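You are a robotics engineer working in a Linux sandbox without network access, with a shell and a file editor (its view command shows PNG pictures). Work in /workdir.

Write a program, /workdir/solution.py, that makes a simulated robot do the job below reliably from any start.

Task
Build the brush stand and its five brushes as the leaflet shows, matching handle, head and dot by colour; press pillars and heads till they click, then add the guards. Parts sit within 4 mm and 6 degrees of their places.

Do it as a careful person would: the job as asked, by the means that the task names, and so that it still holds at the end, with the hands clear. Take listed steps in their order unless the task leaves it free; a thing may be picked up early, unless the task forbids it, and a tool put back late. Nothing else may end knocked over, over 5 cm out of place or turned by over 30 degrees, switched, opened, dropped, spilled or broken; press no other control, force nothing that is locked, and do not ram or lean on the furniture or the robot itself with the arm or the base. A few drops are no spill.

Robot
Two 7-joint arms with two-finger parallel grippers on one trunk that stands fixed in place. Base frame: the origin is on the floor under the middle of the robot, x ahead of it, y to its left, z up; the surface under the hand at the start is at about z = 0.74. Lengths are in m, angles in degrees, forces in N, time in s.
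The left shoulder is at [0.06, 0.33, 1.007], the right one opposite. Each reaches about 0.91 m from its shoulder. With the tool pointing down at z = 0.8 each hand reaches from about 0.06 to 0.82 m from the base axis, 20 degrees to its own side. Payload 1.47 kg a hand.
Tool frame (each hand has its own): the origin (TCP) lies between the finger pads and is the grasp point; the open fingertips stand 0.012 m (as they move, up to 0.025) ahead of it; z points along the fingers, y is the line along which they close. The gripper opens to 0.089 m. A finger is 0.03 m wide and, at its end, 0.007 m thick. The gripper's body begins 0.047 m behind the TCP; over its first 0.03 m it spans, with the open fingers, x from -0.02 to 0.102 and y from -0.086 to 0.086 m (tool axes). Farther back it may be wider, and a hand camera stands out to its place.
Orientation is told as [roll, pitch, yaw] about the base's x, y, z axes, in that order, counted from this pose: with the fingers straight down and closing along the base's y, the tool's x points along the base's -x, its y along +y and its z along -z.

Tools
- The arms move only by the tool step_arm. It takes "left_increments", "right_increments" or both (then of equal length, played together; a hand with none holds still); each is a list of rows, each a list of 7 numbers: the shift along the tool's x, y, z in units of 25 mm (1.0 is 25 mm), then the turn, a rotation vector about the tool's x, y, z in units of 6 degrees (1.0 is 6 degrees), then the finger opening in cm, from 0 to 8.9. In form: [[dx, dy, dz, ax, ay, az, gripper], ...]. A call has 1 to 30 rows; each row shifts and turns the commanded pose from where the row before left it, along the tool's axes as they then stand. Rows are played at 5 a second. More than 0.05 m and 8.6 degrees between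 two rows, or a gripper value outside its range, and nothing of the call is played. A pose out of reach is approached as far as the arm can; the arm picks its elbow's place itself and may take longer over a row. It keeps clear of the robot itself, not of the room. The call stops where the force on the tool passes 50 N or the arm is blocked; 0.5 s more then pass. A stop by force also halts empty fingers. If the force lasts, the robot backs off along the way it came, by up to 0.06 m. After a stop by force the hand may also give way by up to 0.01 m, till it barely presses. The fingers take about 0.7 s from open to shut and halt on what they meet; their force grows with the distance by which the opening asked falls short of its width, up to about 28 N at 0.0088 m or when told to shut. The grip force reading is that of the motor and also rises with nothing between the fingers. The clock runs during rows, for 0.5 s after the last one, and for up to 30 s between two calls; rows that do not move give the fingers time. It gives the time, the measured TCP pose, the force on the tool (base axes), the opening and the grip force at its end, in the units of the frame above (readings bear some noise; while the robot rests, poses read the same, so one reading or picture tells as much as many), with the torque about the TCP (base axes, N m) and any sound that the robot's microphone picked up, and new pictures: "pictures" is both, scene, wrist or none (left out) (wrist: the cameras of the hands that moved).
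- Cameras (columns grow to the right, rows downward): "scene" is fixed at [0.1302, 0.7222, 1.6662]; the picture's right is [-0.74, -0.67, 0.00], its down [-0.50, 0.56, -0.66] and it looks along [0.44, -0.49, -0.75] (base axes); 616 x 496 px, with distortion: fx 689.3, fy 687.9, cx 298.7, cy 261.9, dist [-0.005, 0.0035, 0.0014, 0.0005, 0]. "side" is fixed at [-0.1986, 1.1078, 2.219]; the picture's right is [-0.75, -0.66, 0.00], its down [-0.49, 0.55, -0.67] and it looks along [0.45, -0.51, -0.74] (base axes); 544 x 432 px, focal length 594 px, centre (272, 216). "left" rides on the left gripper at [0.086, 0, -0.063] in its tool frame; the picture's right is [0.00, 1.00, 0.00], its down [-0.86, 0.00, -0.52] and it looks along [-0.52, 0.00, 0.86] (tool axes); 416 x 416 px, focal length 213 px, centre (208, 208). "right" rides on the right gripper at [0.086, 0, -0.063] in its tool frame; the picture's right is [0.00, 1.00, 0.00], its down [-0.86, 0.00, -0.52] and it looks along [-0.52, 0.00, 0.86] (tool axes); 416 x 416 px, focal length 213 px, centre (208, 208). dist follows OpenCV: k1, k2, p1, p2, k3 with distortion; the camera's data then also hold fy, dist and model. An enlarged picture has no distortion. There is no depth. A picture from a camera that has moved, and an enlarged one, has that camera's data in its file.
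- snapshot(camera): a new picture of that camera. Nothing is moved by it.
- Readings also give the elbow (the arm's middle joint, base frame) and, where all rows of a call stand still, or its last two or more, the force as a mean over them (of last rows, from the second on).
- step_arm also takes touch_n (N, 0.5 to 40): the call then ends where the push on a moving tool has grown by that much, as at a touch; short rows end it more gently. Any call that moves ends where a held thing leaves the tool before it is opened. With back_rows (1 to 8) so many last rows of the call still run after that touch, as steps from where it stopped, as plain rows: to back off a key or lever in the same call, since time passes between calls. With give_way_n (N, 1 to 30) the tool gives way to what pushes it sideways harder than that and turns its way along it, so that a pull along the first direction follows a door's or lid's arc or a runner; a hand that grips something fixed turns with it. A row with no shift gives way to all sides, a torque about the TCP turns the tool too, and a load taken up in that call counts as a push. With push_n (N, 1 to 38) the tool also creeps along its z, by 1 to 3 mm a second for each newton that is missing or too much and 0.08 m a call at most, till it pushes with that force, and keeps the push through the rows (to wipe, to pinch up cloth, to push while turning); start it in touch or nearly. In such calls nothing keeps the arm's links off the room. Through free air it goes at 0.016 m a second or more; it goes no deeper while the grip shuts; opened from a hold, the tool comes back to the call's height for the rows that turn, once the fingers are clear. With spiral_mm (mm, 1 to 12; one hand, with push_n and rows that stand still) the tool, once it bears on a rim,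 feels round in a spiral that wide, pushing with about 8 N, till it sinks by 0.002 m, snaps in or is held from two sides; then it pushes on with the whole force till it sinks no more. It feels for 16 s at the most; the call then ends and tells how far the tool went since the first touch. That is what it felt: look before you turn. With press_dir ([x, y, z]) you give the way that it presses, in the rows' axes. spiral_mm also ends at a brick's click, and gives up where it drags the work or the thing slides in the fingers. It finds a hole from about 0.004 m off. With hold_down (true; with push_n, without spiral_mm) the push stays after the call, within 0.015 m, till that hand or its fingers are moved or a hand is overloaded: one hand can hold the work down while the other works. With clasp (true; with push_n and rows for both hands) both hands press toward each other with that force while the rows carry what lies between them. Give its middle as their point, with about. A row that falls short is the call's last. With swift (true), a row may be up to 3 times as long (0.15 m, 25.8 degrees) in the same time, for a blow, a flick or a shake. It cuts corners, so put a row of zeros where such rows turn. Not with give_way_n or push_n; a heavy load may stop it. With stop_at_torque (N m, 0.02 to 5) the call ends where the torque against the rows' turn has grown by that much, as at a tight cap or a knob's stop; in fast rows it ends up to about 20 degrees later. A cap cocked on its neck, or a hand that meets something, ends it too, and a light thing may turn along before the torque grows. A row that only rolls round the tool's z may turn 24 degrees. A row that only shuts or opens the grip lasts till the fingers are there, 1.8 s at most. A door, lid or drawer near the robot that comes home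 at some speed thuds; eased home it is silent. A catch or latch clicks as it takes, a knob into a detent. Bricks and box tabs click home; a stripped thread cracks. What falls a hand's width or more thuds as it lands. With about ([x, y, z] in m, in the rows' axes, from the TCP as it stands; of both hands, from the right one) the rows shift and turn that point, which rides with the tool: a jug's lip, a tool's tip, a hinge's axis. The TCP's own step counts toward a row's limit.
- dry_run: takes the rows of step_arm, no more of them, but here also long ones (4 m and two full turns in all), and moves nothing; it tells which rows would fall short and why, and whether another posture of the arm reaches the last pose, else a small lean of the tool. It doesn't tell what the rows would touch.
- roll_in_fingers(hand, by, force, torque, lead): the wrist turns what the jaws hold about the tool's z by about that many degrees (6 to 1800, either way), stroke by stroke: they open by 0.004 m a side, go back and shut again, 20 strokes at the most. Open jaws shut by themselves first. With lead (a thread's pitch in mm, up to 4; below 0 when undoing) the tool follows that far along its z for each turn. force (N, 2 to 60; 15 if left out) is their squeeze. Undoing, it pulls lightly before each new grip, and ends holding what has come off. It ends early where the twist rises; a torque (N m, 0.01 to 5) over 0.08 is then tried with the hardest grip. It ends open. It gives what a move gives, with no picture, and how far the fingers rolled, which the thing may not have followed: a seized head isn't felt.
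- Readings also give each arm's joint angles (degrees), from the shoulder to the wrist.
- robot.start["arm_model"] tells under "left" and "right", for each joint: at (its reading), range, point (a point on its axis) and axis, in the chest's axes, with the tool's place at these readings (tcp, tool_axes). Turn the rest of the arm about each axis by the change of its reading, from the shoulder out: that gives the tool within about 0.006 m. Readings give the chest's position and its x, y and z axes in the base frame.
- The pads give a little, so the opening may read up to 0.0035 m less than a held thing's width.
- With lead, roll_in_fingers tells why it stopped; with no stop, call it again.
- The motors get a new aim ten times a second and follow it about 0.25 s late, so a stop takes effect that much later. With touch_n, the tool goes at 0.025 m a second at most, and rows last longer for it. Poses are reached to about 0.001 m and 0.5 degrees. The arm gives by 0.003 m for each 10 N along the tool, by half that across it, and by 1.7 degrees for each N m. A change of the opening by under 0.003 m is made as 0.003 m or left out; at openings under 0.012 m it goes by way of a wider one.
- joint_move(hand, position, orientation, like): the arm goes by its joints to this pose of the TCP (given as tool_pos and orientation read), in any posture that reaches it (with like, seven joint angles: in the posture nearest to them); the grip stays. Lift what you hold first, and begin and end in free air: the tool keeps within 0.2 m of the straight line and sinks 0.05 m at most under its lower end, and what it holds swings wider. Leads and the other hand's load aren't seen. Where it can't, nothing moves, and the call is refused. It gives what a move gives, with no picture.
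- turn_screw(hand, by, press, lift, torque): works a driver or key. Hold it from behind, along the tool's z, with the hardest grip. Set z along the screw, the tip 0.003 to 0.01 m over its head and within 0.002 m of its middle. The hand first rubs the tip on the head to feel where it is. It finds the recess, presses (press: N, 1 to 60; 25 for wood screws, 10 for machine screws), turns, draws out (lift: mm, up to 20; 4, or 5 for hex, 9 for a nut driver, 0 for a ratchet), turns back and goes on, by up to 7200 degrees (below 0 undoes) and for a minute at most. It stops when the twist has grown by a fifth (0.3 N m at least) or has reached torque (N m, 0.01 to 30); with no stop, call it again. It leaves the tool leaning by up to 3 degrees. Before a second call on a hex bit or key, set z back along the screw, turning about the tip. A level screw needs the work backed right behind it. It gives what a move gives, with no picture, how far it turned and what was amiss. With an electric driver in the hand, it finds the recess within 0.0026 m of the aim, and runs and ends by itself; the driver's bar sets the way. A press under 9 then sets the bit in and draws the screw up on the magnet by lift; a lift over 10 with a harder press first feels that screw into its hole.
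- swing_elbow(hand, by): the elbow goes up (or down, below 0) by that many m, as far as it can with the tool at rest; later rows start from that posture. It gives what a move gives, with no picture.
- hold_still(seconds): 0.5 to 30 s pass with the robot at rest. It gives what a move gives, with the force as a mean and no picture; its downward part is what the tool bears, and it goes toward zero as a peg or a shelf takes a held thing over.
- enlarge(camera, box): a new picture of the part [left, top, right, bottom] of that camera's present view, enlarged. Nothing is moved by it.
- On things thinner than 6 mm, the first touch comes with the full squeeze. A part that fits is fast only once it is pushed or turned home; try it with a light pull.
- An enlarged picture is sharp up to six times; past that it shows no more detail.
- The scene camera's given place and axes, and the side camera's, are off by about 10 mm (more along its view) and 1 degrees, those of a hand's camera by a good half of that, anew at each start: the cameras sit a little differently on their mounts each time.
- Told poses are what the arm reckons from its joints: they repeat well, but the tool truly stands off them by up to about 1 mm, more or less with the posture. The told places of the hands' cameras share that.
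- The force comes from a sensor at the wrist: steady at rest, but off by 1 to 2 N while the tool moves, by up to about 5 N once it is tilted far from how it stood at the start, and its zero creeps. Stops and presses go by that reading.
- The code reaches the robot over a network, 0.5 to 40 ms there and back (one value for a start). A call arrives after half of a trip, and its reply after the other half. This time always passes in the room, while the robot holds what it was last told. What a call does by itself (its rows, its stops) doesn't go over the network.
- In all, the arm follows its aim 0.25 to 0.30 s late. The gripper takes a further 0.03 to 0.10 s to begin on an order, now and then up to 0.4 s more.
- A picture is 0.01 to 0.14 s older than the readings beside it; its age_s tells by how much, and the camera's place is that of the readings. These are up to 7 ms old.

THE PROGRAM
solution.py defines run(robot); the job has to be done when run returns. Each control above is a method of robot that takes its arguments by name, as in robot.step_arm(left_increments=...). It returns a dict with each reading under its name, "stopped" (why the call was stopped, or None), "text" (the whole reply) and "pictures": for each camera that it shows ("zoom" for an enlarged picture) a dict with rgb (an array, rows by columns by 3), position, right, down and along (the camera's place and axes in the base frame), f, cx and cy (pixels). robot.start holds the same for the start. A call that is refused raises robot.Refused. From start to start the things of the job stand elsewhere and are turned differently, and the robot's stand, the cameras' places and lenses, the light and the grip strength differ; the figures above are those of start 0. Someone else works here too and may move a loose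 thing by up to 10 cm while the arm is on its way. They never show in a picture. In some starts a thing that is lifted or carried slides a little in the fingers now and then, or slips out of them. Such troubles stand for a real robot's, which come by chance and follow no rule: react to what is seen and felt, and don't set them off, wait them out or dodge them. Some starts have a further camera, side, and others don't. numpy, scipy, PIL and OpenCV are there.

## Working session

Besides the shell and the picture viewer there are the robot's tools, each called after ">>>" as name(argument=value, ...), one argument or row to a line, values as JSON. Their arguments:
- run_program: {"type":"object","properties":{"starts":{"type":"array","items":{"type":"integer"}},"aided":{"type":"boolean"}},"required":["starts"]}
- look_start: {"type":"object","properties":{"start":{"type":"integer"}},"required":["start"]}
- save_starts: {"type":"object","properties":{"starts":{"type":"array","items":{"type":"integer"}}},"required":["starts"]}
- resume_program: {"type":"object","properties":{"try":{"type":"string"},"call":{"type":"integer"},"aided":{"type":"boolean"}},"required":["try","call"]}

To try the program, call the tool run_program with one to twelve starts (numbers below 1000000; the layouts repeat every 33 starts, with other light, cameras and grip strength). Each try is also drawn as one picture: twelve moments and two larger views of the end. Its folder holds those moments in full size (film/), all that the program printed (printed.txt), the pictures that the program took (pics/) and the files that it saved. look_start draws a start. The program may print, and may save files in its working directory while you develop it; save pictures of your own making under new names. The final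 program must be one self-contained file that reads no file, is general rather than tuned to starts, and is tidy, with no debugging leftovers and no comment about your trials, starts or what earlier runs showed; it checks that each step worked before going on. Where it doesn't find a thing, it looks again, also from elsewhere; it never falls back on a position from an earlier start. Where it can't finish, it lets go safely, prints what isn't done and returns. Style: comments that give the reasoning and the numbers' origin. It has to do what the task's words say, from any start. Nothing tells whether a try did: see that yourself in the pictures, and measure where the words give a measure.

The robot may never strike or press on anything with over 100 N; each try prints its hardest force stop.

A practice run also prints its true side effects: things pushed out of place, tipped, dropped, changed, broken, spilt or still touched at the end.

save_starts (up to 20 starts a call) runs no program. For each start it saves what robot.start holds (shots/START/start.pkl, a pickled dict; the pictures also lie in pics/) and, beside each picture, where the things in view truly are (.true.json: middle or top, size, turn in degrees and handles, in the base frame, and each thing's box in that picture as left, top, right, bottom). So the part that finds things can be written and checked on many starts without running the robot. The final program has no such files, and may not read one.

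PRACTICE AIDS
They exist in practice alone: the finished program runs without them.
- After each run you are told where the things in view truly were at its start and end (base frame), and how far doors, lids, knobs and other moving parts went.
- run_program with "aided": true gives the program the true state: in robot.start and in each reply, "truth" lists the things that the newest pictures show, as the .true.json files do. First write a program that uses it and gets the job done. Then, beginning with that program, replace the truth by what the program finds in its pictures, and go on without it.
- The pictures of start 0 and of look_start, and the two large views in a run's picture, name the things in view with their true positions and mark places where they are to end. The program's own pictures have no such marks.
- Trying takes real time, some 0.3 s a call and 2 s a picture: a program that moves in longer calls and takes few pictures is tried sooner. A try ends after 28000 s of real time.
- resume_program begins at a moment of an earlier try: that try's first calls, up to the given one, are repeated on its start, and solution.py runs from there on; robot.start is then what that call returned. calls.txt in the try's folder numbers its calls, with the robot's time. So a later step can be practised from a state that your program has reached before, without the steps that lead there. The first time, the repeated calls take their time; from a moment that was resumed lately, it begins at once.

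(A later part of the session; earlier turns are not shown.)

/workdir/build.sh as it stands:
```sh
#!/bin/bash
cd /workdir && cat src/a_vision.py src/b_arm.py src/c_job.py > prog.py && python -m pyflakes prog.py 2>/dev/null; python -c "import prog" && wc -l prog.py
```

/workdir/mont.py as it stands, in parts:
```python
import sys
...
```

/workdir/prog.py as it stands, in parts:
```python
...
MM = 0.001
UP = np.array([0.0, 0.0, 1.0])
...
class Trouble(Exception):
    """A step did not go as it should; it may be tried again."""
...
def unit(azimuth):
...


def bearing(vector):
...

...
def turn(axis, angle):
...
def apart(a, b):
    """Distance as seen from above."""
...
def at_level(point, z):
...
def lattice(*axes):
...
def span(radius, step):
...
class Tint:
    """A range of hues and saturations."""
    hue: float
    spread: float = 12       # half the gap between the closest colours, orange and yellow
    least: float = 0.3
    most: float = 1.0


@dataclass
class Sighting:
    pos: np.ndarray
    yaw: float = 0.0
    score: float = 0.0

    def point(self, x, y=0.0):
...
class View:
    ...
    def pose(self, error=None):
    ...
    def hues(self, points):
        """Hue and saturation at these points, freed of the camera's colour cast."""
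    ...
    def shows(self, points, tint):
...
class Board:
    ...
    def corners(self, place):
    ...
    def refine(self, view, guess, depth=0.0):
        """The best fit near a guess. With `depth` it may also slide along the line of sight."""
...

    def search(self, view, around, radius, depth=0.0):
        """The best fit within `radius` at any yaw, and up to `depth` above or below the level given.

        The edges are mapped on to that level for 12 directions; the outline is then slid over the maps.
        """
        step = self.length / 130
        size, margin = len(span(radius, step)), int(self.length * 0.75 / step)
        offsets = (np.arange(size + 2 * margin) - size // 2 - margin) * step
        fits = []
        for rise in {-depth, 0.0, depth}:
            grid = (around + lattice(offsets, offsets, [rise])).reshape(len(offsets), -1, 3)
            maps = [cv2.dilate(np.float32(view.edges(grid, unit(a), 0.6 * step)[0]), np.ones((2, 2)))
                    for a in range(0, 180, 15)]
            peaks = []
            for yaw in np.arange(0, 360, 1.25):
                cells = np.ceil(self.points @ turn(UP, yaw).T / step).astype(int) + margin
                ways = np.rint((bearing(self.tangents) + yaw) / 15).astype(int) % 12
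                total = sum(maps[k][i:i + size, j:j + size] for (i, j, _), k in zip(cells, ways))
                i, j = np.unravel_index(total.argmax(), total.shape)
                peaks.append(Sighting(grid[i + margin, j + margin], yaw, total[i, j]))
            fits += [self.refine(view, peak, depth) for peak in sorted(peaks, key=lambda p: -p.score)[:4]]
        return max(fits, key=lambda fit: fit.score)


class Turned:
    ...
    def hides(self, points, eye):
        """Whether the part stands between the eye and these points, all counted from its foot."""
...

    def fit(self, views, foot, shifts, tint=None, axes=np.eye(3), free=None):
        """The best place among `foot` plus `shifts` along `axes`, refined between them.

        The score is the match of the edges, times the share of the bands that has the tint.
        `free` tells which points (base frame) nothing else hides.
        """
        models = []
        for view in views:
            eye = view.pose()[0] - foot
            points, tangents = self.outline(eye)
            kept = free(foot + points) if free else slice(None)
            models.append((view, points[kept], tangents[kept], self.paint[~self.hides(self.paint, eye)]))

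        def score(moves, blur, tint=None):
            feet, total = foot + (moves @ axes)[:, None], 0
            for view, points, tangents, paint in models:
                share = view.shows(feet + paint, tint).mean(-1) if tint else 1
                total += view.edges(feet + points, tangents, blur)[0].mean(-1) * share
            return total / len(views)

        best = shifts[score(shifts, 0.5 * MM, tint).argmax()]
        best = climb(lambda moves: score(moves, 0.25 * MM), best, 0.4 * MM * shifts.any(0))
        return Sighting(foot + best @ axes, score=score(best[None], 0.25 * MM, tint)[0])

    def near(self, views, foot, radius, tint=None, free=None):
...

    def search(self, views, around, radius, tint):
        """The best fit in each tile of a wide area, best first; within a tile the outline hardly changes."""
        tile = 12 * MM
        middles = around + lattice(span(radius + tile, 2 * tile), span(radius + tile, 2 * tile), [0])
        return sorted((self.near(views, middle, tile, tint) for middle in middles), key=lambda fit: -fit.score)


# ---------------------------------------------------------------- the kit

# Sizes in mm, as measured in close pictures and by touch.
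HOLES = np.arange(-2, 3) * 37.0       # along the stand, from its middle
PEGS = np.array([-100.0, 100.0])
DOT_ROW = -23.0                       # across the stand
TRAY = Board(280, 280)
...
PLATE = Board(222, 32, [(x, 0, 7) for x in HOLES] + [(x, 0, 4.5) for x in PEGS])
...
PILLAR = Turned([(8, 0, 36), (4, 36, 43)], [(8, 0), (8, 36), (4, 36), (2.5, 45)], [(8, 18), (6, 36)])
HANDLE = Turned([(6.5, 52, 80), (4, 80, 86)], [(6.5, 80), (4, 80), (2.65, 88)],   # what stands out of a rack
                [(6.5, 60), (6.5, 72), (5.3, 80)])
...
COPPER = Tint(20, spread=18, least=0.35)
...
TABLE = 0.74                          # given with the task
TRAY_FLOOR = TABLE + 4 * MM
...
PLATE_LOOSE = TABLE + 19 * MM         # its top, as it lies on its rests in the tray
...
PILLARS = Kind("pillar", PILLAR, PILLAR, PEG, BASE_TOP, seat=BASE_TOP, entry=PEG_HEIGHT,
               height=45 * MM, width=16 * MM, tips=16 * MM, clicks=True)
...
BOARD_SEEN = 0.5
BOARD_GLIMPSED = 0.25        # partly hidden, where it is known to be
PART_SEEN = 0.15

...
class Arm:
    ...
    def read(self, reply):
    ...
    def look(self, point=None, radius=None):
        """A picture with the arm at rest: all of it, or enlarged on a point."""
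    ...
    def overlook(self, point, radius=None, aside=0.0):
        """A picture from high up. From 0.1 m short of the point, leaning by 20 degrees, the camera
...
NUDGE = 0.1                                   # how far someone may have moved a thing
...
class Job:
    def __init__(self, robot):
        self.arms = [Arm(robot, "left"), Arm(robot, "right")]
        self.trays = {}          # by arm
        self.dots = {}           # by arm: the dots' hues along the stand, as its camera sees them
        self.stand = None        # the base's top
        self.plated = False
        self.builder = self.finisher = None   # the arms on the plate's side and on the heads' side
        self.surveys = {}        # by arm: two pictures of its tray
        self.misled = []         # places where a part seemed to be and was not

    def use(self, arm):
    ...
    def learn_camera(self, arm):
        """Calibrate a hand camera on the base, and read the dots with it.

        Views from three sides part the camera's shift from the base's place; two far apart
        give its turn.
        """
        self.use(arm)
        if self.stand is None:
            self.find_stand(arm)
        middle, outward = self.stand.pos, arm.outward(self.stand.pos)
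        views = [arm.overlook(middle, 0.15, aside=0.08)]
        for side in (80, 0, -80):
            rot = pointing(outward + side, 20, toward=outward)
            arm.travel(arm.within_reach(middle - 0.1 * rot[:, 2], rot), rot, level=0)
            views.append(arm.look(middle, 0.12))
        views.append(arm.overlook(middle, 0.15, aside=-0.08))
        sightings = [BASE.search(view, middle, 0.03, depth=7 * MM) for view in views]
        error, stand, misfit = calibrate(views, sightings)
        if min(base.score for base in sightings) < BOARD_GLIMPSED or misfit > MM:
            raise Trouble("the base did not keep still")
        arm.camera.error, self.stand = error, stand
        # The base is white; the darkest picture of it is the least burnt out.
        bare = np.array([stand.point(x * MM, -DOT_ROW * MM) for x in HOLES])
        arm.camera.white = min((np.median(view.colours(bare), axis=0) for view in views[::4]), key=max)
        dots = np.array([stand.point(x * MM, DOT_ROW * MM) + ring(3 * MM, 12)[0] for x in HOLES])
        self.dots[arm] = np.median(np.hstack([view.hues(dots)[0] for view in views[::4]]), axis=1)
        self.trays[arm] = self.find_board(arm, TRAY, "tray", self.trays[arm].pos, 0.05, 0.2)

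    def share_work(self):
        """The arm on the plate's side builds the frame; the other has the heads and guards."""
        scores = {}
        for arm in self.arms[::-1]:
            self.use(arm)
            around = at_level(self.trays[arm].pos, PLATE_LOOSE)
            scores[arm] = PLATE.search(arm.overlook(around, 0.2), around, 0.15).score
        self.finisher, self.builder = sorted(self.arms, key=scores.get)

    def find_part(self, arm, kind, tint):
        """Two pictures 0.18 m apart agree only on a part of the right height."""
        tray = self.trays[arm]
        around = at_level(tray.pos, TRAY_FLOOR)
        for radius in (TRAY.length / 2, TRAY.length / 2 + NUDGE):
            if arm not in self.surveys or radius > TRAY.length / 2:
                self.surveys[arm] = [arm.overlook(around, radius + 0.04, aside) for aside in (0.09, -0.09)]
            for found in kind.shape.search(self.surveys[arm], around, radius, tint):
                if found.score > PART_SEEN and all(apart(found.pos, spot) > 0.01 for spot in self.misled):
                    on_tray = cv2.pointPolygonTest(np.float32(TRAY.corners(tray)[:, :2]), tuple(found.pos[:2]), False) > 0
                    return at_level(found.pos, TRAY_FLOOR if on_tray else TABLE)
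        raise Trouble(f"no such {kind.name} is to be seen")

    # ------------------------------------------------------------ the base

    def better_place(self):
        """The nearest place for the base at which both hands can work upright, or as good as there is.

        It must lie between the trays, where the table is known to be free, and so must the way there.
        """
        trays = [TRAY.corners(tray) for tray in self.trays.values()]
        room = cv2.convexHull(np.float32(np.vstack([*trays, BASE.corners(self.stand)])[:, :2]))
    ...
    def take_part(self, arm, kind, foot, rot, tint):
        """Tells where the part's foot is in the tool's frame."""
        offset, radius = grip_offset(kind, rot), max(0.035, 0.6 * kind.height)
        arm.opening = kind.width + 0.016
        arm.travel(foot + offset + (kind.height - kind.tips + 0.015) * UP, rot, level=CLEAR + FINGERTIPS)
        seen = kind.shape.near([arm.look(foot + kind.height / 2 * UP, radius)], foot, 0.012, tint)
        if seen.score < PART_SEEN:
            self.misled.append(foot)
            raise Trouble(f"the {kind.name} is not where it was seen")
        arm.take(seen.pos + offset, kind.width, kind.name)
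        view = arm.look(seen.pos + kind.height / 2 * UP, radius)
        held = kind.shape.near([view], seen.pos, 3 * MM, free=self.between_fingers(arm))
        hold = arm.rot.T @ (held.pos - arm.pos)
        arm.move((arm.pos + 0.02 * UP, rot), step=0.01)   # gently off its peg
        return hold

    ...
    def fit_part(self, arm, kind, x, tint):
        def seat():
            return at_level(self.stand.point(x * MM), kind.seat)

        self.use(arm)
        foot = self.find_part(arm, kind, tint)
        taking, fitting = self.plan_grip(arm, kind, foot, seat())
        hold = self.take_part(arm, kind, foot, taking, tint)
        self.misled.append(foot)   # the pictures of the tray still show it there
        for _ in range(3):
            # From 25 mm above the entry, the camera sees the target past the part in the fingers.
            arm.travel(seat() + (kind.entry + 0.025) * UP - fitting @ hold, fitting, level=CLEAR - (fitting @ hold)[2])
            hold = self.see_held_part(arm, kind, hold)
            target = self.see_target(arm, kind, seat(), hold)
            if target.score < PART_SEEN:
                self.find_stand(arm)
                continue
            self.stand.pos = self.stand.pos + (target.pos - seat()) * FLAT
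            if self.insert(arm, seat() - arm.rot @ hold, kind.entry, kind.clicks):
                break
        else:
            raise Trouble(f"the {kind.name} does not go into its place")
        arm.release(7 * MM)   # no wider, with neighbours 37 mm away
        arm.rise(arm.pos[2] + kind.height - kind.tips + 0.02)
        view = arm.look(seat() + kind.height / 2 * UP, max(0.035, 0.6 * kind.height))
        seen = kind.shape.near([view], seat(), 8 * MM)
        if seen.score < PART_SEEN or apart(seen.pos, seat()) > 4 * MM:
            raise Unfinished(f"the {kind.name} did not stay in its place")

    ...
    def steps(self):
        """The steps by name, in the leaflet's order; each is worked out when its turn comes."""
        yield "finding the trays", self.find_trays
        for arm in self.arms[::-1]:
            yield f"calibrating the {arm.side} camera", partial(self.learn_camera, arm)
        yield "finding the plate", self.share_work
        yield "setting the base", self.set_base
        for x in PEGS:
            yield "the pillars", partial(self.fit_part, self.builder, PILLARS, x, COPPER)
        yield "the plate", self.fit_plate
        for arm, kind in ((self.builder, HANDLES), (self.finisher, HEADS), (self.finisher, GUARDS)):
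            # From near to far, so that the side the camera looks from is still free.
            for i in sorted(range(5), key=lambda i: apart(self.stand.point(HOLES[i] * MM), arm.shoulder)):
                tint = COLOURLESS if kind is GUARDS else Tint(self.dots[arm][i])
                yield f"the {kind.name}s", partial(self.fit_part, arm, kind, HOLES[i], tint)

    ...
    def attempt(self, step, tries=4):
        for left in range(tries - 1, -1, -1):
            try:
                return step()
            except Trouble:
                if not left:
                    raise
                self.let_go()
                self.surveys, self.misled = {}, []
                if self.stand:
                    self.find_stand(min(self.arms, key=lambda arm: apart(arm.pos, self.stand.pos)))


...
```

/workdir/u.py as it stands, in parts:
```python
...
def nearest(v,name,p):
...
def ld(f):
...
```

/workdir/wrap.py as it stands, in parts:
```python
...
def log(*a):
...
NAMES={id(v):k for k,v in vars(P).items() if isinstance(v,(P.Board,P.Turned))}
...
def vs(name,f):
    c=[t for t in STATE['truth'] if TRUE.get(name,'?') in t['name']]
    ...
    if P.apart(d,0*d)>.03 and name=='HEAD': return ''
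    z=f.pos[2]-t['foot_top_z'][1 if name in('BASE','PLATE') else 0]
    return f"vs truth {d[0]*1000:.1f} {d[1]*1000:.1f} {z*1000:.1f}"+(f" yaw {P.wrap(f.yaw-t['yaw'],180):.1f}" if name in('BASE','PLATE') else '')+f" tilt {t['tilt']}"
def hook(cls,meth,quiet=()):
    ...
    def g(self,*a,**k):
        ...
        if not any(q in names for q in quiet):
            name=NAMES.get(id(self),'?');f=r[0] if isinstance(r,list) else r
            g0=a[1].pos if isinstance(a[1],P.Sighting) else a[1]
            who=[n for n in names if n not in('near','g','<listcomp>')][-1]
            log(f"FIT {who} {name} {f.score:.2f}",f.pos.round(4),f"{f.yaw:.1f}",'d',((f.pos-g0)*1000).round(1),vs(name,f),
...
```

View /workdir/tmp/a.png

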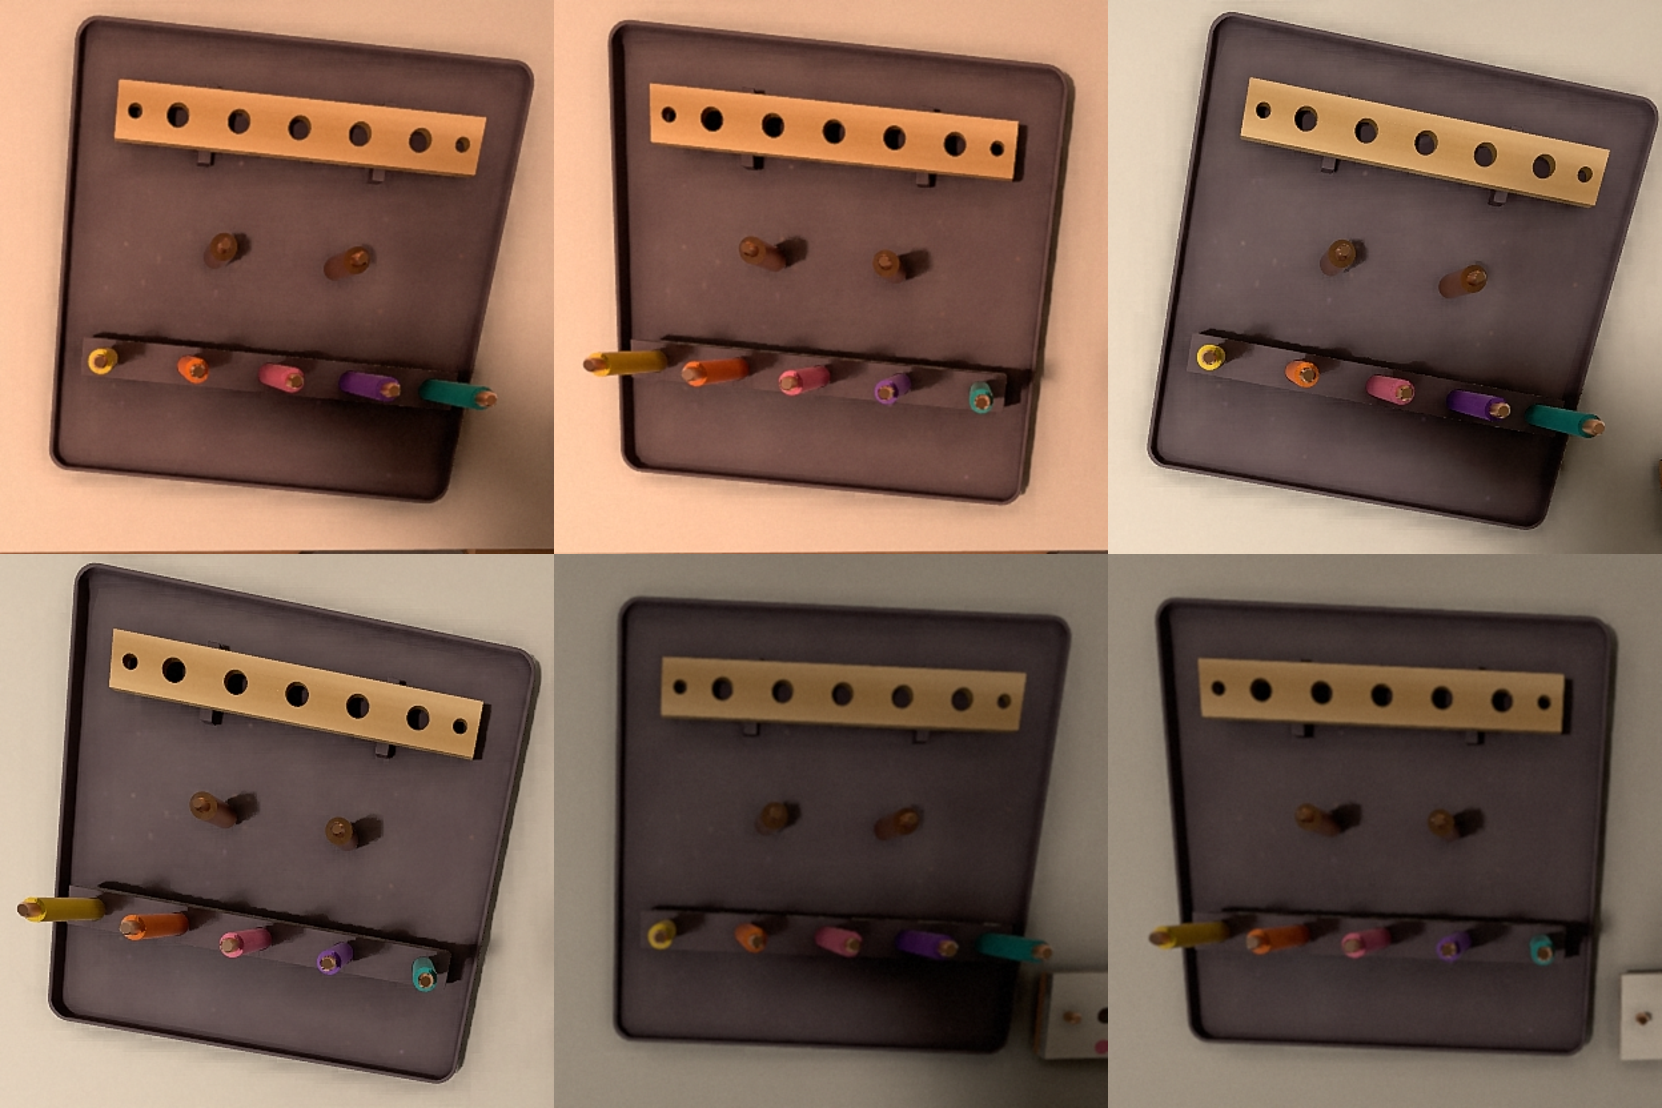

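```bash
cd /workdir && cat > ed.py <<'E'
def rep(f,*pairs):
    p=f'/workdir/src/{f}.py' if '.' not in f else f;s=open(p).read()
    for a,b in zip(pairs[::2],pairs[1::2]):
        assert s.count(a)==1,(s.count(a),a)
        s=s.replace(a,b)
    open(p,'w').write(s)
def between(f,a,b,new):
    p=f'/workdir/src/{f}.py';s=open(p).read();i=s.index(a);j=s.index(b,i) if b else len(s)
    open(p,'w').write(s[:i]+new+s[j:])
E
python - <<'E'
from ed import *
between('a_vision','''    def search(self, views, around, radius, tint):''','''

# ---------------------------------------------------------------- the kit''','''    def search(self, views, around, radius, tint):
        """The fits in a wide area, best first.

        It is cut into tiles within which the outline hardly changes; those without the tint are skipped.
        """
        tile, fits = 12 * MM, []
        probes = lattice(span(tile, 3 * MM), span(tile, 3 * MM), [0])[:, None]
        for middle in around + lattice(span(radius + tile, 2 * tile), span(radius + tile, 2 * tile), [0]):
            shares = sum(view.shows(middle + probes + self.bands(view.pose()[0] - middle), tint).mean(-1) for view in views)
            if shares.max() > 0.4 * len(views):
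                fits.append(self.near(views, middle, tile, tint))
        return sorted((fit for fit in fits if fit.score > PART_SEEN), key=lambda fit: -fit.score)
''')
rep('a_vision','''            models.append((view, points[kept], tangents[kept], self.paint[~self.hides(self.paint, eye)]))''','''            models.append((view, points[kept], tangents[kept], self.bands(eye)))''',
'''    def fit(self, views, foot, shifts''','''    def bands(self, eye):
        return self.paint[~self.hides(self.paint, eye)]

    def fit(self, views, foot, shifts''',
'''    def search(self, view, around, radius, depth=0.0):
        """The best fit within `radius` at any yaw, and up to `depth` above or below the level given.
''','''    def search(self, view, around, radius, depth=0.0, yaw=0.0, spread=180):
        """The best fit within `radius`, and up to `depth` above or below the level given.
''',
'''            for yaw in np.arange(0, 360, 1.25):
                cells = np.ceil(self.points @ turn(UP, yaw).T / step).astype(int) + margin
                ways = np.rint((bearing(self.tangents) + yaw) / 15).astype(int) % 12''','''            for angle in yaw + span(spread, 1.25):
                cells = np.ceil(self.points @ turn(UP, angle).T / step).astype(int) + margin
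                ways = np.rint((bearing(self.tangents) + angle) / 15).astype(int) % 12''',
'peaks.append(Sighting(grid[i + margin, j + margin], yaw, total[i, j]))','peaks.append(Sighting(grid[i + margin, j + margin], angle, total[i, j]))',
'''            fits += [self.refine(view, peak, depth) for peak in sorted(peaks, key=lambda p: -p.score)[:4]]''','''            fits += [self.refine(view, peak, depth) for peak in sorted(peaks, key=lambda peak: -peak.score)[:3]]''')
between('c_job','    def find_part(self, arm, kind, tint):','    # ------------------------------------------------------------ the base','''    def find_part(self, arm, kind, tint):
        """Two pictures 0.18 m apart agree only on a part of the right height."""
        tray = self.trays[arm]
        around = at_level(tray.pos, TRAY_FLOOR)
        for radius in (TRAY.length / 2, TRAY.length / 2 + NUDGE):
            if arm not in self.surveys or radius > TRAY.length / 2:
                self.surveys[arm] = [arm.overlook(around, radius + 0.04, aside) for aside in (0.09, -0.09)]
            views, others = self.surveys[arm], list(self.emptied)
            if kind is PILLARS:   # the plate and the orange handle have their hue, and stronger edges
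                plate = PLATE.search(views[0], at_level(around, PLATE_LOOSE), radius, spread=90)
                others += [plate.point(x) for x, _, _ in PLATE.circles if plate.score > BOARD_SEEN]
                others += [handle.pos for handle in HANDLE.search(views, around, radius, tint)[:1]]
            feet = [fit.pos for fit in kind.shape.search(views, around, radius, tint)
                    if all(apart(fit.pos, other) > 0.03 for other in others)]
            if feet:
                foot = min(feet, key=lambda foot: sum(apart(foot, spot) < 0.01 for spot in self.misled))
                on_tray = cv2.pointPolygonTest(np.float32(TRAY.corners(tray)[:, :2]), tuple(foot[:2]), False) > 0
                return at_level(foot, TRAY_FLOOR if on_tray else TABLE)
        raise Trouble(f"no such {kind.name} is to be seen")

''')
rep('c_job','''        self.misled = []         # places where a part seemed to be and was not
''','''        self.emptied = []        # places where those pictures show a part that has been taken since
        self.misled = []         # places where a part seemed to be but could not be taken
''',
'''        seen = kind.shape.near([arm.look(foot + kind.height / 2 * UP, radius)], foot, 0.012, tint)
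        if seen.score < PART_SEEN:
            self.misled.append(foot)
            raise''','''        seen = kind.shape.near([arm.look(foot + kind.height / 2 * UP, radius)], foot, 0.012, tint)
        if seen.score < PART_SEEN or apart(seen.pos, foot) > 8 * MM:
            raise''',
'''        hold = self.take_part(arm, kind, foot, taking, tint)
        self.misled.append(foot)   # the pictures of the tray still show it there
''','''        self.misled.append(foot)
        hold = self.take_part(arm, kind, foot, taking, tint)
        self.emptied.append(self.misled.pop())
''',
'self.surveys, self.misled = {}, []','self.surveys, self.emptied = {}, []',
'BASE.search(view, middle, 0.03, depth=7 * MM)','BASE.search(view, middle, 0.03, 7 * MM, self.stand.yaw, spread=4)',
'PLATE.search(arm.overlook(around, 0.2), around, 0.15).score','PLATE.search(arm.overlook(around, 0.2), around, 0.15, spread=90).score')
rep('wrap.py',"name=NAMES.get(id(self),'?');f=r[0] if isinstance(r,list) else r","name=NAMES.get(id(self),'?')\n            if isinstance(r,list) and not r: log('FIT none',name);return r\n            f=r[0] if isinstance(r,list) else r",
"z=f.pos[2]-t['foot_top_z'][1 if name in('BASE','PLATE') else 0]","z=f.pos[2]-t['foot_top_z'][1 if name in('BASE','PLATE') else 0]+.009*(name=='BASE')")
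E
./build.sh; cat > t3.py <<'E'
from u import *
import prog
for s in (0,15,4):
    V=[ld(f) for f in sorted(glob.glob(f'runs/015_start{s}/*05pillars_find_part.pkl'))[:2]]
    c=at_level(TRAY.search(V[0],at_level(V[0].tcp+[.1,-.09,0],.752),.05).pos,.744)
    for name,sh,t in [('pillar',PILLAR,COPPER),('handle',HANDLE,COPPER)]+[('handle',HANDLE,Tint(h)) for h in(338,184,50,267,26)]:
        t0=time.time();F=sh.search(V,c,.14,t);out=[]
        for f in F:
            if all(apart(f.pos,o.pos)>.02 for o in out): out.append(f)
        print(s,name,t.hue,'%.1fs'%(time.time()-t0),[f"{f.score:.2f}@{apart(f.pos,np.array(nearest(V[0],name,f.pos)['centre']))*1000:.0f}" for f in out])
E
python t3.py
```

```text
1027 prog.py
0 pillar 20 2.5s ['0.26@0', '0.25@73', '0.24@1', '0.20@84']
0 handle 20 1.4s ['0.44@0', '0.22@127', '0.22@128', '0.20@128', '0.20@127', '0.18@129', '0.17@125']
0 handle 338 0.2s ['0.38@1']
0 handle 184 0.2s ['0.32@0']
0 handle 50 0.1s ['0.35@1']
0 handle 267 0.1s []
0 handle 26 1.0s ['0.40@0', '0.22@127', '0.22@128', '0.20@128', '0.19@127', '0.18@129', '0.17@125']
15 pillar 20 2.9s ['0.28@0', '0.26@74', '0.23@0', '0.17@85']
15 handle 20 1.6s ['0.44@1', '0.18@128', '0.18@130', '0.18@127', '0.17@128', '0.16@127']
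15 handle 338 0.2s ['0.42@0']
15 handle 184 0.1s ['0.38@0']
15 handle 50 0.2s ['0.42@1']
15 handle 267 0.2s ['0.30@0']
15 handle 26 0.7s ['0.43@1', '0.19@128', '0.18@130', '0.18@127', '0.18@127', '0.17@128', '0.15@124']
4 pillar 20 1.6s ['0.20@0', '0.20@73', '0.17@1']
4 handle 20 1.3s ['0.34@0', '0.24@127', '0.24@128', '0.23@128', '0.21@127', '0.15@130']
4 handle 338 0.2s ['0.34@1']
4 handle 184 0.2s ['0.29@0']
4 handle 50 0.3s ['0.32@0']
4 handle 267 0.3s ['0.25@1']
4 handle 26 1.4s ['0.31@0', '0.24@128', '0.24@127', '0.22@128', '0.22@127', '0.15@130']
```

```bash
cd /workdir && python - <<'E'
from ed import *
rep('a_vision','''    hue: float
    spread: float = 12       # half the gap between the closest colours, orange and yellow
''','''    hue: float
    spread: float
''','''    most: float = 1.0

''','''    most: float = 1.0

    @staticmethod
    def among(hue, hues):
        """The hues that are nearer to this one than to the others, and within 25 degrees of it."""
        above, below = (min(25, *((sign * (other - hue)) % 360 / 2 for other in hues if other != hue)) for sign in (1, -1))
        return Tint(hue + (above - below) / 2, (above + below) / 2)

''','PART_SEEN = 0.15','PART_SEEN = 0.12')
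rep('c_job','Tint(self.dots[arm][i])','Tint.among(self.dots[arm][i], self.dots[arm])',
'''        self.dots[arm] = np.median(np.hstack([view.hues(dots)[0] for view in views[::4]]), axis=1)''',
'''        self.dots[arm] = bearing(unit(np.hstack([view.hues(dots)[0] for view in views[::4]])).mean(1))''')
E
./build.sh; python -c "
from prog import *
H=np.array([-22,-176,50,-93,26.]);print([Tint.among(h,H) for h in H])"
```

```text
1033 prog.py
[Tint(hue=np.float64(-22.5), spread=np.float64(24.5), least=0.3, most=1.0), Tint(hue=np.float64(-176.0), spread=25.0, least=0.3, most=1.0), Tint(hue=np.float64(56.5), spread=np.float64(18.5), least=0.3, most=1.0), Tint(hue=np.float64(-93.0), spread=25.0, least=0.3, most=1.0), Tint(hue=np.float64(20.0), spread=np.float64(18.0), least=0.3, most=1.0)]
```

>>> run_program(
  starts=[0,4,15,19,29,9],
  aided=true,
)

```text
start 0: the program ran to its end; ended at 719 s after 569 calls; force stops 0; side effects: none; picture: runs/016_start0/film.png
truly, at the start (base frame, m): brush stand base middle [0.683, 0.119, 0.752], turned -17.0 degrees; holder plate middle [0.727, 0.418, 0.756], turned -96.0 degrees; pink brush handle middle [0.579, 0.433, 0.788], turned -96.0 degrees; clear brush guard middle [0.669, -0.042, 0.764], turned -87.0 degrees; teal brush handle middle [0.569, 0.33, 0.788], turned -96.0 degrees; clear brush guard middle [0.672, -0.094, 0.764], turned -87.0 degrees; yellow brush handle middle [0.59, 0.537, 0.788], turned -96.0 degrees; clear brush guard middle [0.675, -0.146, 0.764], turned -87.0 degrees; purple brush handle middle [0.574, 0.382, 0.788], turned -96.0 degrees; clear brush guard middle [0.678, -0.198, 0.764], turned -87.0 degrees; orange brush handle middle [0.585, 0.485, 0.788], turned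 -96.0 degrees; clear brush guard middle [0.681, -0.25, 0.764], turned -87.0 degrees; stand pillar middle [0.655, 0.466, 0.766], turned -96.0 degrees; stand pillar middle [0.647, 0.386, 0.766], turned -96.0 degrees; pink blending brush head middle [0.588, -0.203, 0.767], turned -87.0 degrees; teal flat top brush head middle [0.579, -0.047, 0.762], turned -87.0 degrees
truly, at the end (base frame, m): brush stand base middle [0.592, 0.112, 0.752], turned -47.0 degrees; holder plate middle [0.592, 0.113, 0.795], turned -46.0 degrees; pink brush handle middle [0.541, 0.166, 0.792], turned -126.0 degrees; clear brush guard middle [0.591, 0.113, 0.857], turned -122.0 degrees; teal brush handle middle [0.567, 0.139, 0.792], turned -115.0 degrees; clear brush guard middle [0.616, 0.085, 0.857], turned -116.0 degrees; yellow brush handle middle [0.592, 0.113, 0.792], turned -141.0 degrees; clear brush guard middle [0.642, 0.059, 0.857], turned -115.0 degrees; purple brush handle middle [0.617, 0.086, 0.792], turned -126.0 degrees; clear brush guard middle [0.542, 0.166, 0.857], turned -4.0 degrees; orange brush handle middle [0.642, 0.059, 0.792], turned -137.0 degrees; clear brush guard middle [0.566, 0.14, 0.857], turned -101.0 degrees; stand pillar middle [0.523, 0.185, 0.779], turned -125.0 degrees; stand pillar middle [0.66, 0.04, 0.779], turned -128.0 degrees; pink blending brush head middle [0.541, 0.166, 0.851], turned -5.0 degrees; teal flat top brush head middle [0.567, 0.139, 0.846], turned -120.0 degrees
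The brush stand is built.

start 4: the program ran to its end; ended at 762 s after 583 calls; force stops 0; side effects: none; picture: runs/016_start4/film.png
truly, at the start (base frame, m): brush stand base middle [0.718, -0.021, 0.752], turned -39.0 degrees; holder plate middle [0.83, 0.286, 0.756], turned -92.0 degrees; pink brush handle middle [0.682, 0.292, 0.788], turned -92.0 degrees; clear brush guard middle [0.76, -0.237, 0.764], turned -84.0 degrees; teal brush handle middle [0.678, 0.188, 0.788], turned -92.0 degrees; clear brush guard middle [0.766, -0.289, 0.764], turned -84.0 degrees; yellow brush handle middle [0.687, 0.396, 0.788], turned -92.0 degrees; clear brush guard middle [0.771, -0.34, 0.764], turned -84.0 degrees; purple brush handle middle [0.68, 0.24, 0.788], turned -92.0 degrees; clear brush guard middle [0.777, -0.392, 0.764], turned -84.0 degrees; orange brush handle middle [0.685, 0.344, 0.788], turned -92.0 degrees; clear brush guard middle [0.782, -0.444, 0.764], turned -84.0 degrees; stand pillar middle [0.756, 0.329, 0.766], turned -92.0 degrees; stand pillar middle [0.753, 0.249, 0.766], turned -92.0 degrees; pink blending brush head middle [0.687, -0.402, 0.767], turned -84.0 degrees; teal flat top brush head middle [0.671, -0.247, 0.762], turned -84.0 degrees
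truly, at the end (base frame, m): brush stand base middle [0.629, 0.019, 0.752], turned -90.0 degrees; holder plate middle [0.629, 0.018, 0.795], turned -90.0 degrees; pink brush handle middle [0.63, 0.093, 0.792], turned -101.0 degrees; clear brush guard middle [0.628, 0.018, 0.857], turned -40.0 degrees; teal brush handle middle [0.629, 0.056, 0.792], turned -106.0 degrees; clear brush guard middle [0.629, 0.056, 0.857], turned -33.0 degrees; yellow brush handle middle [0.629, 0.018, 0.792], turned -129.0 degrees; clear brush guard middle [0.629, 0.092, 0.858], turned -31.0 degrees; purple brush handle middle [0.63, -0.018, 0.792], turned -115.0 degrees; clear brush guard middle [0.63, -0.019, 0.858], turned -25.0 degrees; orange brush handle middle [0.629, -0.056, 0.792], turned -127.0 degrees; clear brush guard middle [0.629, -0.056, 0.857], turned -19.0 degrees; stand pillar middle [0.629, -0.081, 0.779], turned -131.0 degrees; stand pillar middle [0.629, 0.119, 0.779], turned -105.0 degrees; pink blending brush head middle [0.629, 0.093, 0.851], turned -24.0 degrees; teal flat top brush head middle [0.629, 0.056, 0.846], turned -38.0 degrees
The brush stand is built.

start 15: the program ran to its end; ended at 868 s after 698 calls; force stops 0; side effects: none; picture: runs/016_start15/film.png
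truly, at the start (base frame, m): brush stand base middle [0.762, 0.061, 0.752], turned 162.0 degrees; holder plate middle [0.845, 0.338, 0.756], turned -100.0 degrees; pink brush handle middle [0.699, 0.363, 0.788], turned -100.0 degrees; clear brush guard middle [0.739, -0.109, 0.764], turned -80.0 degrees; teal brush handle middle [0.681, 0.261, 0.788], turned -100.0 degrees; clear brush guard middle [0.748, -0.16, 0.764], turned -80.0 degrees; yellow brush handle middle [0.717, 0.466, 0.788], turned -100.0 degrees; clear brush guard middle [0.757, -0.211, 0.764], turned -80.0 degrees; purple brush handle middle [0.69, 0.312, 0.788], turned -100.0 degrees; clear brush guard middle [0.767, -0.263, 0.764], turned -80.0 degrees; orange brush handle middle [0.708, 0.414, 0.788], turned -100.0 degrees; clear brush guard middle [0.776, -0.314, 0.764], turned -80.0 degrees; stand pillar middle [0.777, 0.39, 0.766], turned -100.0 degrees; stand pillar middle [0.763, 0.311, 0.766], turned -100.0 degrees; pink blending brush head middle [0.678, -0.279, 0.767], turned -80.0 degrees; teal flat top brush head middle [0.65, -0.125, 0.762], turned -80.0 degrees
truly, at the end (base frame, m): brush stand base middle [0.641, 0.033, 0.752], turned 103.0 degrees; holder plate middle [0.641, 0.032, 0.795], turned -77.0 degrees; pink brush handle middle [0.658, -0.039, 0.792], turned -131.0 degrees; clear brush guard middle [0.739, -0.11, 0.764], turned -80.0 degrees; teal brush handle middle [0.649, -0.003, 0.792], turned -40.0 degrees; clear brush guard middle [0.748, -0.161, 0.764], turned -80.0 degrees; yellow brush handle middle [0.642, 0.032, 0.792], turned -139.0 degrees; clear brush guard middle [0.758, -0.212, 0.764], turned -80.0 degrees; purple brush handle middle [0.634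, 0.068, 0.792], turned -123.0 degrees; clear brush guard middle [0.767, -0.263, 0.764], turned -80.0 degrees; orange brush handle middle [0.717, -0.188, 0.751], turned 179.0 degrees; clear brush guard middle [0.776, -0.314, 0.764], turned -80.0 degrees; stand pillar middle [0.618, 0.13, 0.779], turned -123.0 degrees; stand pillar middle [0.663, -0.064, 0.779], turned -131.0 degrees; pink blending brush head middle [0.658, -0.039, 0.851], turned -13.0 degrees; teal flat top brush head middle [0.649, -0.003, 0.846], turned 50.0 degrees
17heads the head does not go into its place
17heads the head does not go into its place
17heads the head does not go into its place
17heads the head does not go into its place
Not done: the heads and all that comes after; the head does not go into its place.

start 19: the program ran to its end; ended at 771 s after 584 calls; force stops 0; side effects: none; picture: runs/016_start19/film.png
truly, at the start (base frame, m): brush stand base middle [0.759, -0.065, 0.752], turned -10.0 degrees; holder plate middle [0.817, 0.166, 0.756], turned -97.0 degrees; pink brush handle middle [0.67, 0.183, 0.788], turned -97.0 degrees; clear brush guard middle [0.741, -0.277, 0.764], turned -91.0 degrees; teal brush handle middle [0.659, 0.08, 0.788], turned -97.0 degrees; clear brush guard middle [0.74, -0.329, 0.764], turned -91.0 degrees; yellow brush handle middle [0.682, 0.287, 0.788], turned -97.0 degrees; clear brush guard middle [0.74, -0.381, 0.764], turned -91.0 degrees; purple brush handle middle [0.664, 0.132, 0.788], turned -97.0 degrees; clear brush guard middle [0.739, -0.433, 0.764], turned -91.0 degrees; orange brush handle middle [0.676, 0.235, 0.788], turned -97.0 degrees; clear brush guard middle [0.739, -0.485, 0.764], turned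 -91.0 degrees; stand pillar middle [0.747, 0.215, 0.766], turned -97.0 degrees; stand pillar middle [0.737, 0.135, 0.766], turned -97.0 degrees; pink blending brush head middle [0.649, -0.432, 0.767], turned -91.0 degrees; teal flat top brush head middle [0.651, -0.276, 0.762], turned -91.0 degrees
truly, at the end (base frame, m): brush stand base middle [0.66, -0.088, 0.752], turned 59.0 degrees; holder plate middle [0.66, -0.088, 0.795], turned -121.0 degrees; pink brush handle middle [0.621, -0.151, 0.792], turned -119.0 degrees; clear brush guard middle [0.66, -0.088, 0.857], turned -80.0 degrees; teal brush handle middle [0.641, -0.12, 0.792], turned -116.0 degrees; clear brush guard middle [0.678, -0.057, 0.857], turned -67.0 degrees; yellow brush handle middle [0.66, -0.088, 0.792], turned -134.0 degrees; clear brush guard middle [0.699, -0.025, 0.858], turned -53.0 degrees; purple brush handle middle [0.679, -0.056, 0.792], turned -112.0 degrees; clear brush guard middle [0.64, -0.121, 0.857], turned -57.0 degrees; orange brush handle middle [0.699, -0.025, 0.792], turned -117.0 degrees; clear brush guard middle [0.621, -0.151, 0.858], turned -55.0 degrees; stand pillar middle [0.712, -0.003, 0.779], turned -115.0 degrees; stand pillar middle [0.608, -0.173, 0.779], turned -125.0 degrees; pink blending brush head middle [0.621, -0.151, 0.851], turned -50.0 degrees; teal flat top brush head middle [0.641, -0.12, 0.846], turned -76.0 degrees
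The brush stand is built.

start 29: the program ran to its end; ended at 760 s after 576 calls; force stops 0; side effects: none; picture: runs/016_start29/film.png
truly, at the start (base frame, m): brush stand base middle [0.699, 0.072, 0.752], turned -147.0 degrees; holder plate middle [0.843, 0.376, 0.756], turned -88.0 degrees; pink brush handle middle [0.695, 0.37, 0.788], turned -88.0 degrees; clear brush guard middle [0.751, -0.138, 0.764], turned -83.0 degrees; teal brush handle middle [0.698, 0.266, 0.788], turned -88.0 degrees; clear brush guard middle [0.757, -0.19, 0.764], turned -83.0 degrees; yellow brush handle middle [0.691, 0.474, 0.788], turned -88.0 degrees; clear brush guard middle [0.763, -0.242, 0.764], turned -83.0 degrees; purple brush handle middle [0.697, 0.318, 0.788], turned -88.0 degrees; clear brush guard middle [0.768, -0.293, 0.764], turned -83.0 degrees; orange brush handle middle [0.693, 0.422, 0.788], turned -88.0 degrees; clear brush guard middle [0.774, -0.345, 0.764], turned -83.0 degrees; stand pillar middle [0.765, 0.413, 0.766], turned -88.0 degrees; stand pillar middle [0.768, 0.333, 0.766], turned -88.0 degrees; pink blending brush head middle [0.679, -0.304, 0.767], turned -83.0 degrees; teal flat top brush head middle [0.661, -0.149, 0.762], turned -83.0 degrees
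truly, at the end (base frame, m): brush stand base middle [0.629, 0.022, 0.752], turned -87.0 degrees; holder plate middle [0.629, 0.021, 0.795], turned -87.0 degrees; pink brush handle middle [0.624, 0.095, 0.792], turned -114.0 degrees; clear brush guard middle [0.629, 0.021, 0.857], turned -43.0 degrees; teal brush handle middle [0.627, 0.059, 0.792], turned -112.0 degrees; clear brush guard middle [0.624, 0.095, 0.858], turned -38.0 degrees; yellow brush handle middle [0.629, 0.021, 0.792], turned -130.0 degrees; clear brush guard middle [0.627, 0.058, 0.858], turned -36.0 degrees; purple brush handle middle [0.631, -0.016, 0.792], turned -120.0 degrees; clear brush guard middle [0.633, -0.054, 0.857], turned -31.0 degrees; orange brush handle middle [0.633, -0.053, 0.792], turned -128.0 degrees; clear brush guard middle [0.632, -0.016, 0.857], turned -28.0 degrees; stand pillar middle [0.635, -0.078, 0.779], turned -132.0 degrees; stand pillar middle [0.623, 0.122, 0.779], turned -108.0 degrees; pink blending brush head middle [0.624, 0.095, 0.851], turned -29.0 degrees; teal flat top brush head middle [0.627, 0.059, 0.847], turned -48.0 degrees
The brush stand is built.

start 9: the program ran to its end; ended at 355 s after 259 calls; force stops 0; side effects: none; picture: runs/016_start9/film.png
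truly, at the start (base frame, m): brush stand base middle [0.544, 0.14, 0.752], turned 134.0 degrees; holder plate middle [0.687, 0.426, 0.756], turned -95.0 degrees; pink brush handle middle [0.539, 0.439, 0.788], turned -95.0 degrees; clear brush guard middle [0.639, -0.035, 0.764], turned -93.0 degrees; teal brush handle middle [0.53, 0.335, 0.788], turned -95.0 degrees; clear brush guard middle [0.636, -0.086, 0.764], turned -93.0 degrees; yellow brush handle middle [0.549, 0.542, 0.788], turned -95.0 degrees; clear brush guard middle [0.634, -0.138, 0.764], turned -93.0 degrees; purple brush handle middle [0.535, 0.387, 0.788], turned -95.0 degrees; clear brush guard middle [0.631, -0.19, 0.764], turned -93.0 degrees; orange brush handle middle [0.544, 0.491, 0.788], turned -95.0 degrees; clear brush guard middle [0.628, -0.242, 0.764], turned -93.0 degrees; stand pillar middle [0.615, 0.472, 0.766], turned -95.0 degrees; stand pillar middle [0.607, 0.393, 0.766], turned -95.0 degrees; pink blending brush head middle [0.541, -0.186, 0.767], turned -93.0 degrees; teal flat top brush head middle [0.549, -0.03, 0.762], turned -93.0 degrees
truly, at the end (base frame, m): brush stand base middle [0.541, 0.113, 0.752], turned 131.0 degrees; holder plate middle [0.541, 0.113, 0.795], turned -49.0 degrees; pink brush handle middle [0.539, 0.439, 0.788], turned -95.0 degrees; clear brush guard middle [0.639, -0.035, 0.764], turned -93.0 degrees; teal brush handle middle [0.565, 0.085, 0.792], turned -120.0 degrees; clear brush guard middle [0.636, -0.086, 0.764], turned -93.0 degrees; yellow brush handle middle [0.541, 0.114, 0.792], turned -145.0 degrees; clear brush guard middle [0.634, -0.138, 0.764], turned -93.0 degrees; purple brush handle middle [0.517, 0.142,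 0.792], turned -128.0 degrees; clear brush guard middle [0.631, -0.19, 0.764], turned -93.0 degrees; orange brush handle middle [0.493, 0.17, 0.792], turned -137.0 degrees; clear brush guard middle [0.628, -0.242, 0.764], turned -93.0 degrees; stand pillar middle [0.476, 0.189, 0.779], turned -131.0 degrees; stand pillar middle [0.606, 0.037, 0.779], turned -132.0 degrees; pink blending brush head middle [0.541, -0.186, 0.767], turned -93.0 degrees; teal flat top brush head middle [0.549, -0.03, 0.762], turned -93.0 degrees
11handles the handle did not stay in its place
Not done: the handles and all that comes after; the handle did not stay in its place.
```

```bash
cd /workdir; grep END runs/016*/log.txt; grep -A200 "STEP 11" runs/016_start9/log.txt | grep -v "^  [ l]" | cut -c1-150 | head -20; echo; awk '/STEP 12/,/STEP 13/' runs/016_start15/log.txt | cut -c1-200 | tail -32;  awk '/STEP 17/,/TROUBLE/' runs/016_start15/log.txt | grep -v "^  "| cut -c1-150 | head -14
```

```text
runs/016_start0/log.txt:END real 860
runs/016_start15/log.txt:END real 1074
runs/016_start19/log.txt:END real 847
runs/016_start29/log.txt:END real 879
runs/016_start4/log.txt:END real 836
runs/016_start9/log.txt:END real 361
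STEP 11handles t 315.4
FIT find_part HANDLE 0.38 [0.5305 0.3348 0.744 ] 0.0 d [-69.6 -97.5   0. ] vs truth 0.5 -0.2 0.0 tilt 0 [(0.16, 12)]
LEAN 0
  LOOK 051_11handles_take_part call 235
FIT take_part HANDLE 0.44 [0.5309 0.3344 0.744 ] 0.0 d [ 0.4 -0.4  0. ] vs truth 0.9 -0.6 0.0 tilt 0 
  LOOK 052_11handles_take_part call 240
FIT take_part HANDLE 0.30 [0.5306 0.3337 0.744 ] 0.0 d [-0.3 -0.7  0. ] vs truth 0.6 -1.3 0.0 tilt 1 
  LOOK 053_11handles_see_held_part call 244
FIT see_held_part WHOLE_HANDLE 0.29 [0.5729 0.0925 0.8234] 0.0 d [0.  0.  0.1] vs truth 0.9 -1.5 0.4 tilt 1 
  LOOK 054_11handles_see_target call 246
FIT see_target HOLE 0.70 [0.5714 0.0926 0.798 ] 0.0 d [0.3 0.  0. ]  
INSERT 11handles True gap 0.3
  LOOK 055_11handles_fit_part call 257
FIT fit_part HANDLE 0.53 [0.5654 0.0845 0.748 ] 0.0 d [-6.  -8.1  0. ] vs truth 0.4 -0.5 0.0 tilt 0 
TROUBLE 11handles the handle did not stay in its place
END real 361

STEP 12handles t 338.0
FIT find_part HANDLE 0.46 [0.699  0.3629 0.744 ] 0.0 d [-58.8  10.8   0. ] vs truth 0.0 -0.1 0.0 tilt 0 [(0.45, 0), (0.45, 0), (0.45, 0)]
LEAN 6
   253 travel l 341.5 [0.6967, 0.3631, 0.8721] [0.1, 5.8, -177.2] F [0.0, 0.0, 0.1] w 0.0288  
  LOOK 056_12handles_take_part call 255
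FIT take_part HANDLE 0.52 [0.6988 0.3631 0.744 ] 0.0 d [-0.2  0.2  0. ] vs truth -0.2 0.1 0.0 tilt 0 
   256 settle l 343.3 [0.6964, 0.3631, 0.8719] [0.1, 5.8, -177.3] F [0.0, 0.1, 0.0] w 0.0288  
   257 lower l 345.6 [0.6964, 0.3626, 0.8292] [0.1, 5.8, -177.3] F [-0.1, 0.2, 0.0] w 0.0283  
  lowered -0.3
   258 grip l 346.8 [0.6964, 0.3626, 0.8292] [0.1, 5.8, -177.3] F [0.0, 0.1, 0.0] w 0.0127  
  LOOK 057_12handles_take_part call 260
FIT take_part HANDLE 0.36 [0.6991 0.3624 0.744 ] 0.0 d [ 0.3 -0.7  0. ] vs truth 0.1 -0.6 0.0 tilt 1 
   261 take_part l 349.0 [0.6962, 0.3624, 0.8498] [0.1, 5.8, -177.3] F [-0.2, 0.0, 0.0] w 0.0127  
   262 travel l 352.9 [0.6551, -0.0311, 0.908] [0.0, 6.2, 148.7] F [-0.1, 0.1, -0.4] w 0.0127  
  LOOK 058_12handles_see_held_part call 264
FIT see_held_part WHOLE_HANDLE 0.39 [ 0.6575 -0.0335  0.8238] 0.0 d [-0.3 -0.5  1. ] vs truth 0.5 -0.5 0.8 tilt 1 
  LOOK 059_12handles_see_target call 266
FIT see_target HOLE 0.69 [ 0.6574 -0.0328  0.798 ] 0.0 d [-0.1  0.1  0. ]  
   267 settle l 355.9 [0.6551, -0.0301, 0.8864] [0.0, 6.1, 148.7] F [-0.2, 0.1, 0.0] w 0.0127  
   268 lower l 359.1 [0.6552, -0.0306, 0.8333] [0.0, 6.2, 148.7] F [-0.2, 0.2, 0.8] w 0.0127 stopped in row 12 (left hand): the force on the tool changed by as much as was asked; the commanded pose no
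  lowered 3.6
INSERT 12handles True gap 0.6
   269 grip l 360.0 [0.6551, -0.0306, 0.8332] [0.0, 6.2, 148.7] F [0.0, 0.4, 0.3] w 0.0196  
   270 rise l 360.9 [0.6549, -0.0304, 0.8813] [0.0, 6.2, 148.7] F [0.1, -0.2, 0.3] w 0.0196  
  LOOK 060_12handles_fit_part call 272
FIT fit_part HANDLE 0.51 [ 0.6577 -0.0325  0.748 ] 0.0 d [0.3 0.3 0. ] vs truth -0.3 -0.5 0.0 tilt 0 
STEP 13heads t 361.9
STEP 17heads t 511.6
FIT find_part HEAD 0.34 [ 0.6696 -0.2272  0.744 ] 0.0 d [-59.8  -7.1   0. ]  [(0.34, 0), (0.34, 0), (0.24, 5)]
LEAN 8
FIT take_part HEAD 0.49 [ 0.6699 -0.2272  0.744 ] 0.0 d [0.3 0.  0. ]  
FIT take_part HEAD 0.40 [ 0.6704 -0.2274  0.744 ] 0.0 d [ 0.5 -0.2  0. ]  
FIT see_held_part HEAD 0.37 [0.6243 0.1129 0.8644] 0.0 d [ 0.4 -0.2  1.2]  
FIT see_target HANDLE 0.58 [0.6262 0.1122 0.748 ] 0.0 d [0.3 0.3 0. ] vs truth 0.2 0.2 0.0 tilt 0 
INSERT 17heads False gap 4.0
FIT see_held_part HEAD 0.33 [0.6245 0.1107 0.856 ] 0.0 d [ 0.4 -0.2 -0.2]  
FIT see_target HANDLE 0.33 [0.624  0.1076 0.748 ] 0.0 d [-2.2 -4.6  0. ] vs truth -0.0 -0.4 -24.0 tilt 1 
INSERT 17heads False gap 0.8
FIT see_held_part HEAD 0.31 [0.6238 0.1085 0.8624] 0.0 d [-0.6  0.3  2.5]  
FIT see_target HANDLE 0.33 [0.6228 0.1045 0.748 ] 0.0 d [-1.2 -3.1  0. ] vs truth -1.2 -2.5 -31.0 tilt 1 
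INSERT 17heads False gap 3.5
```

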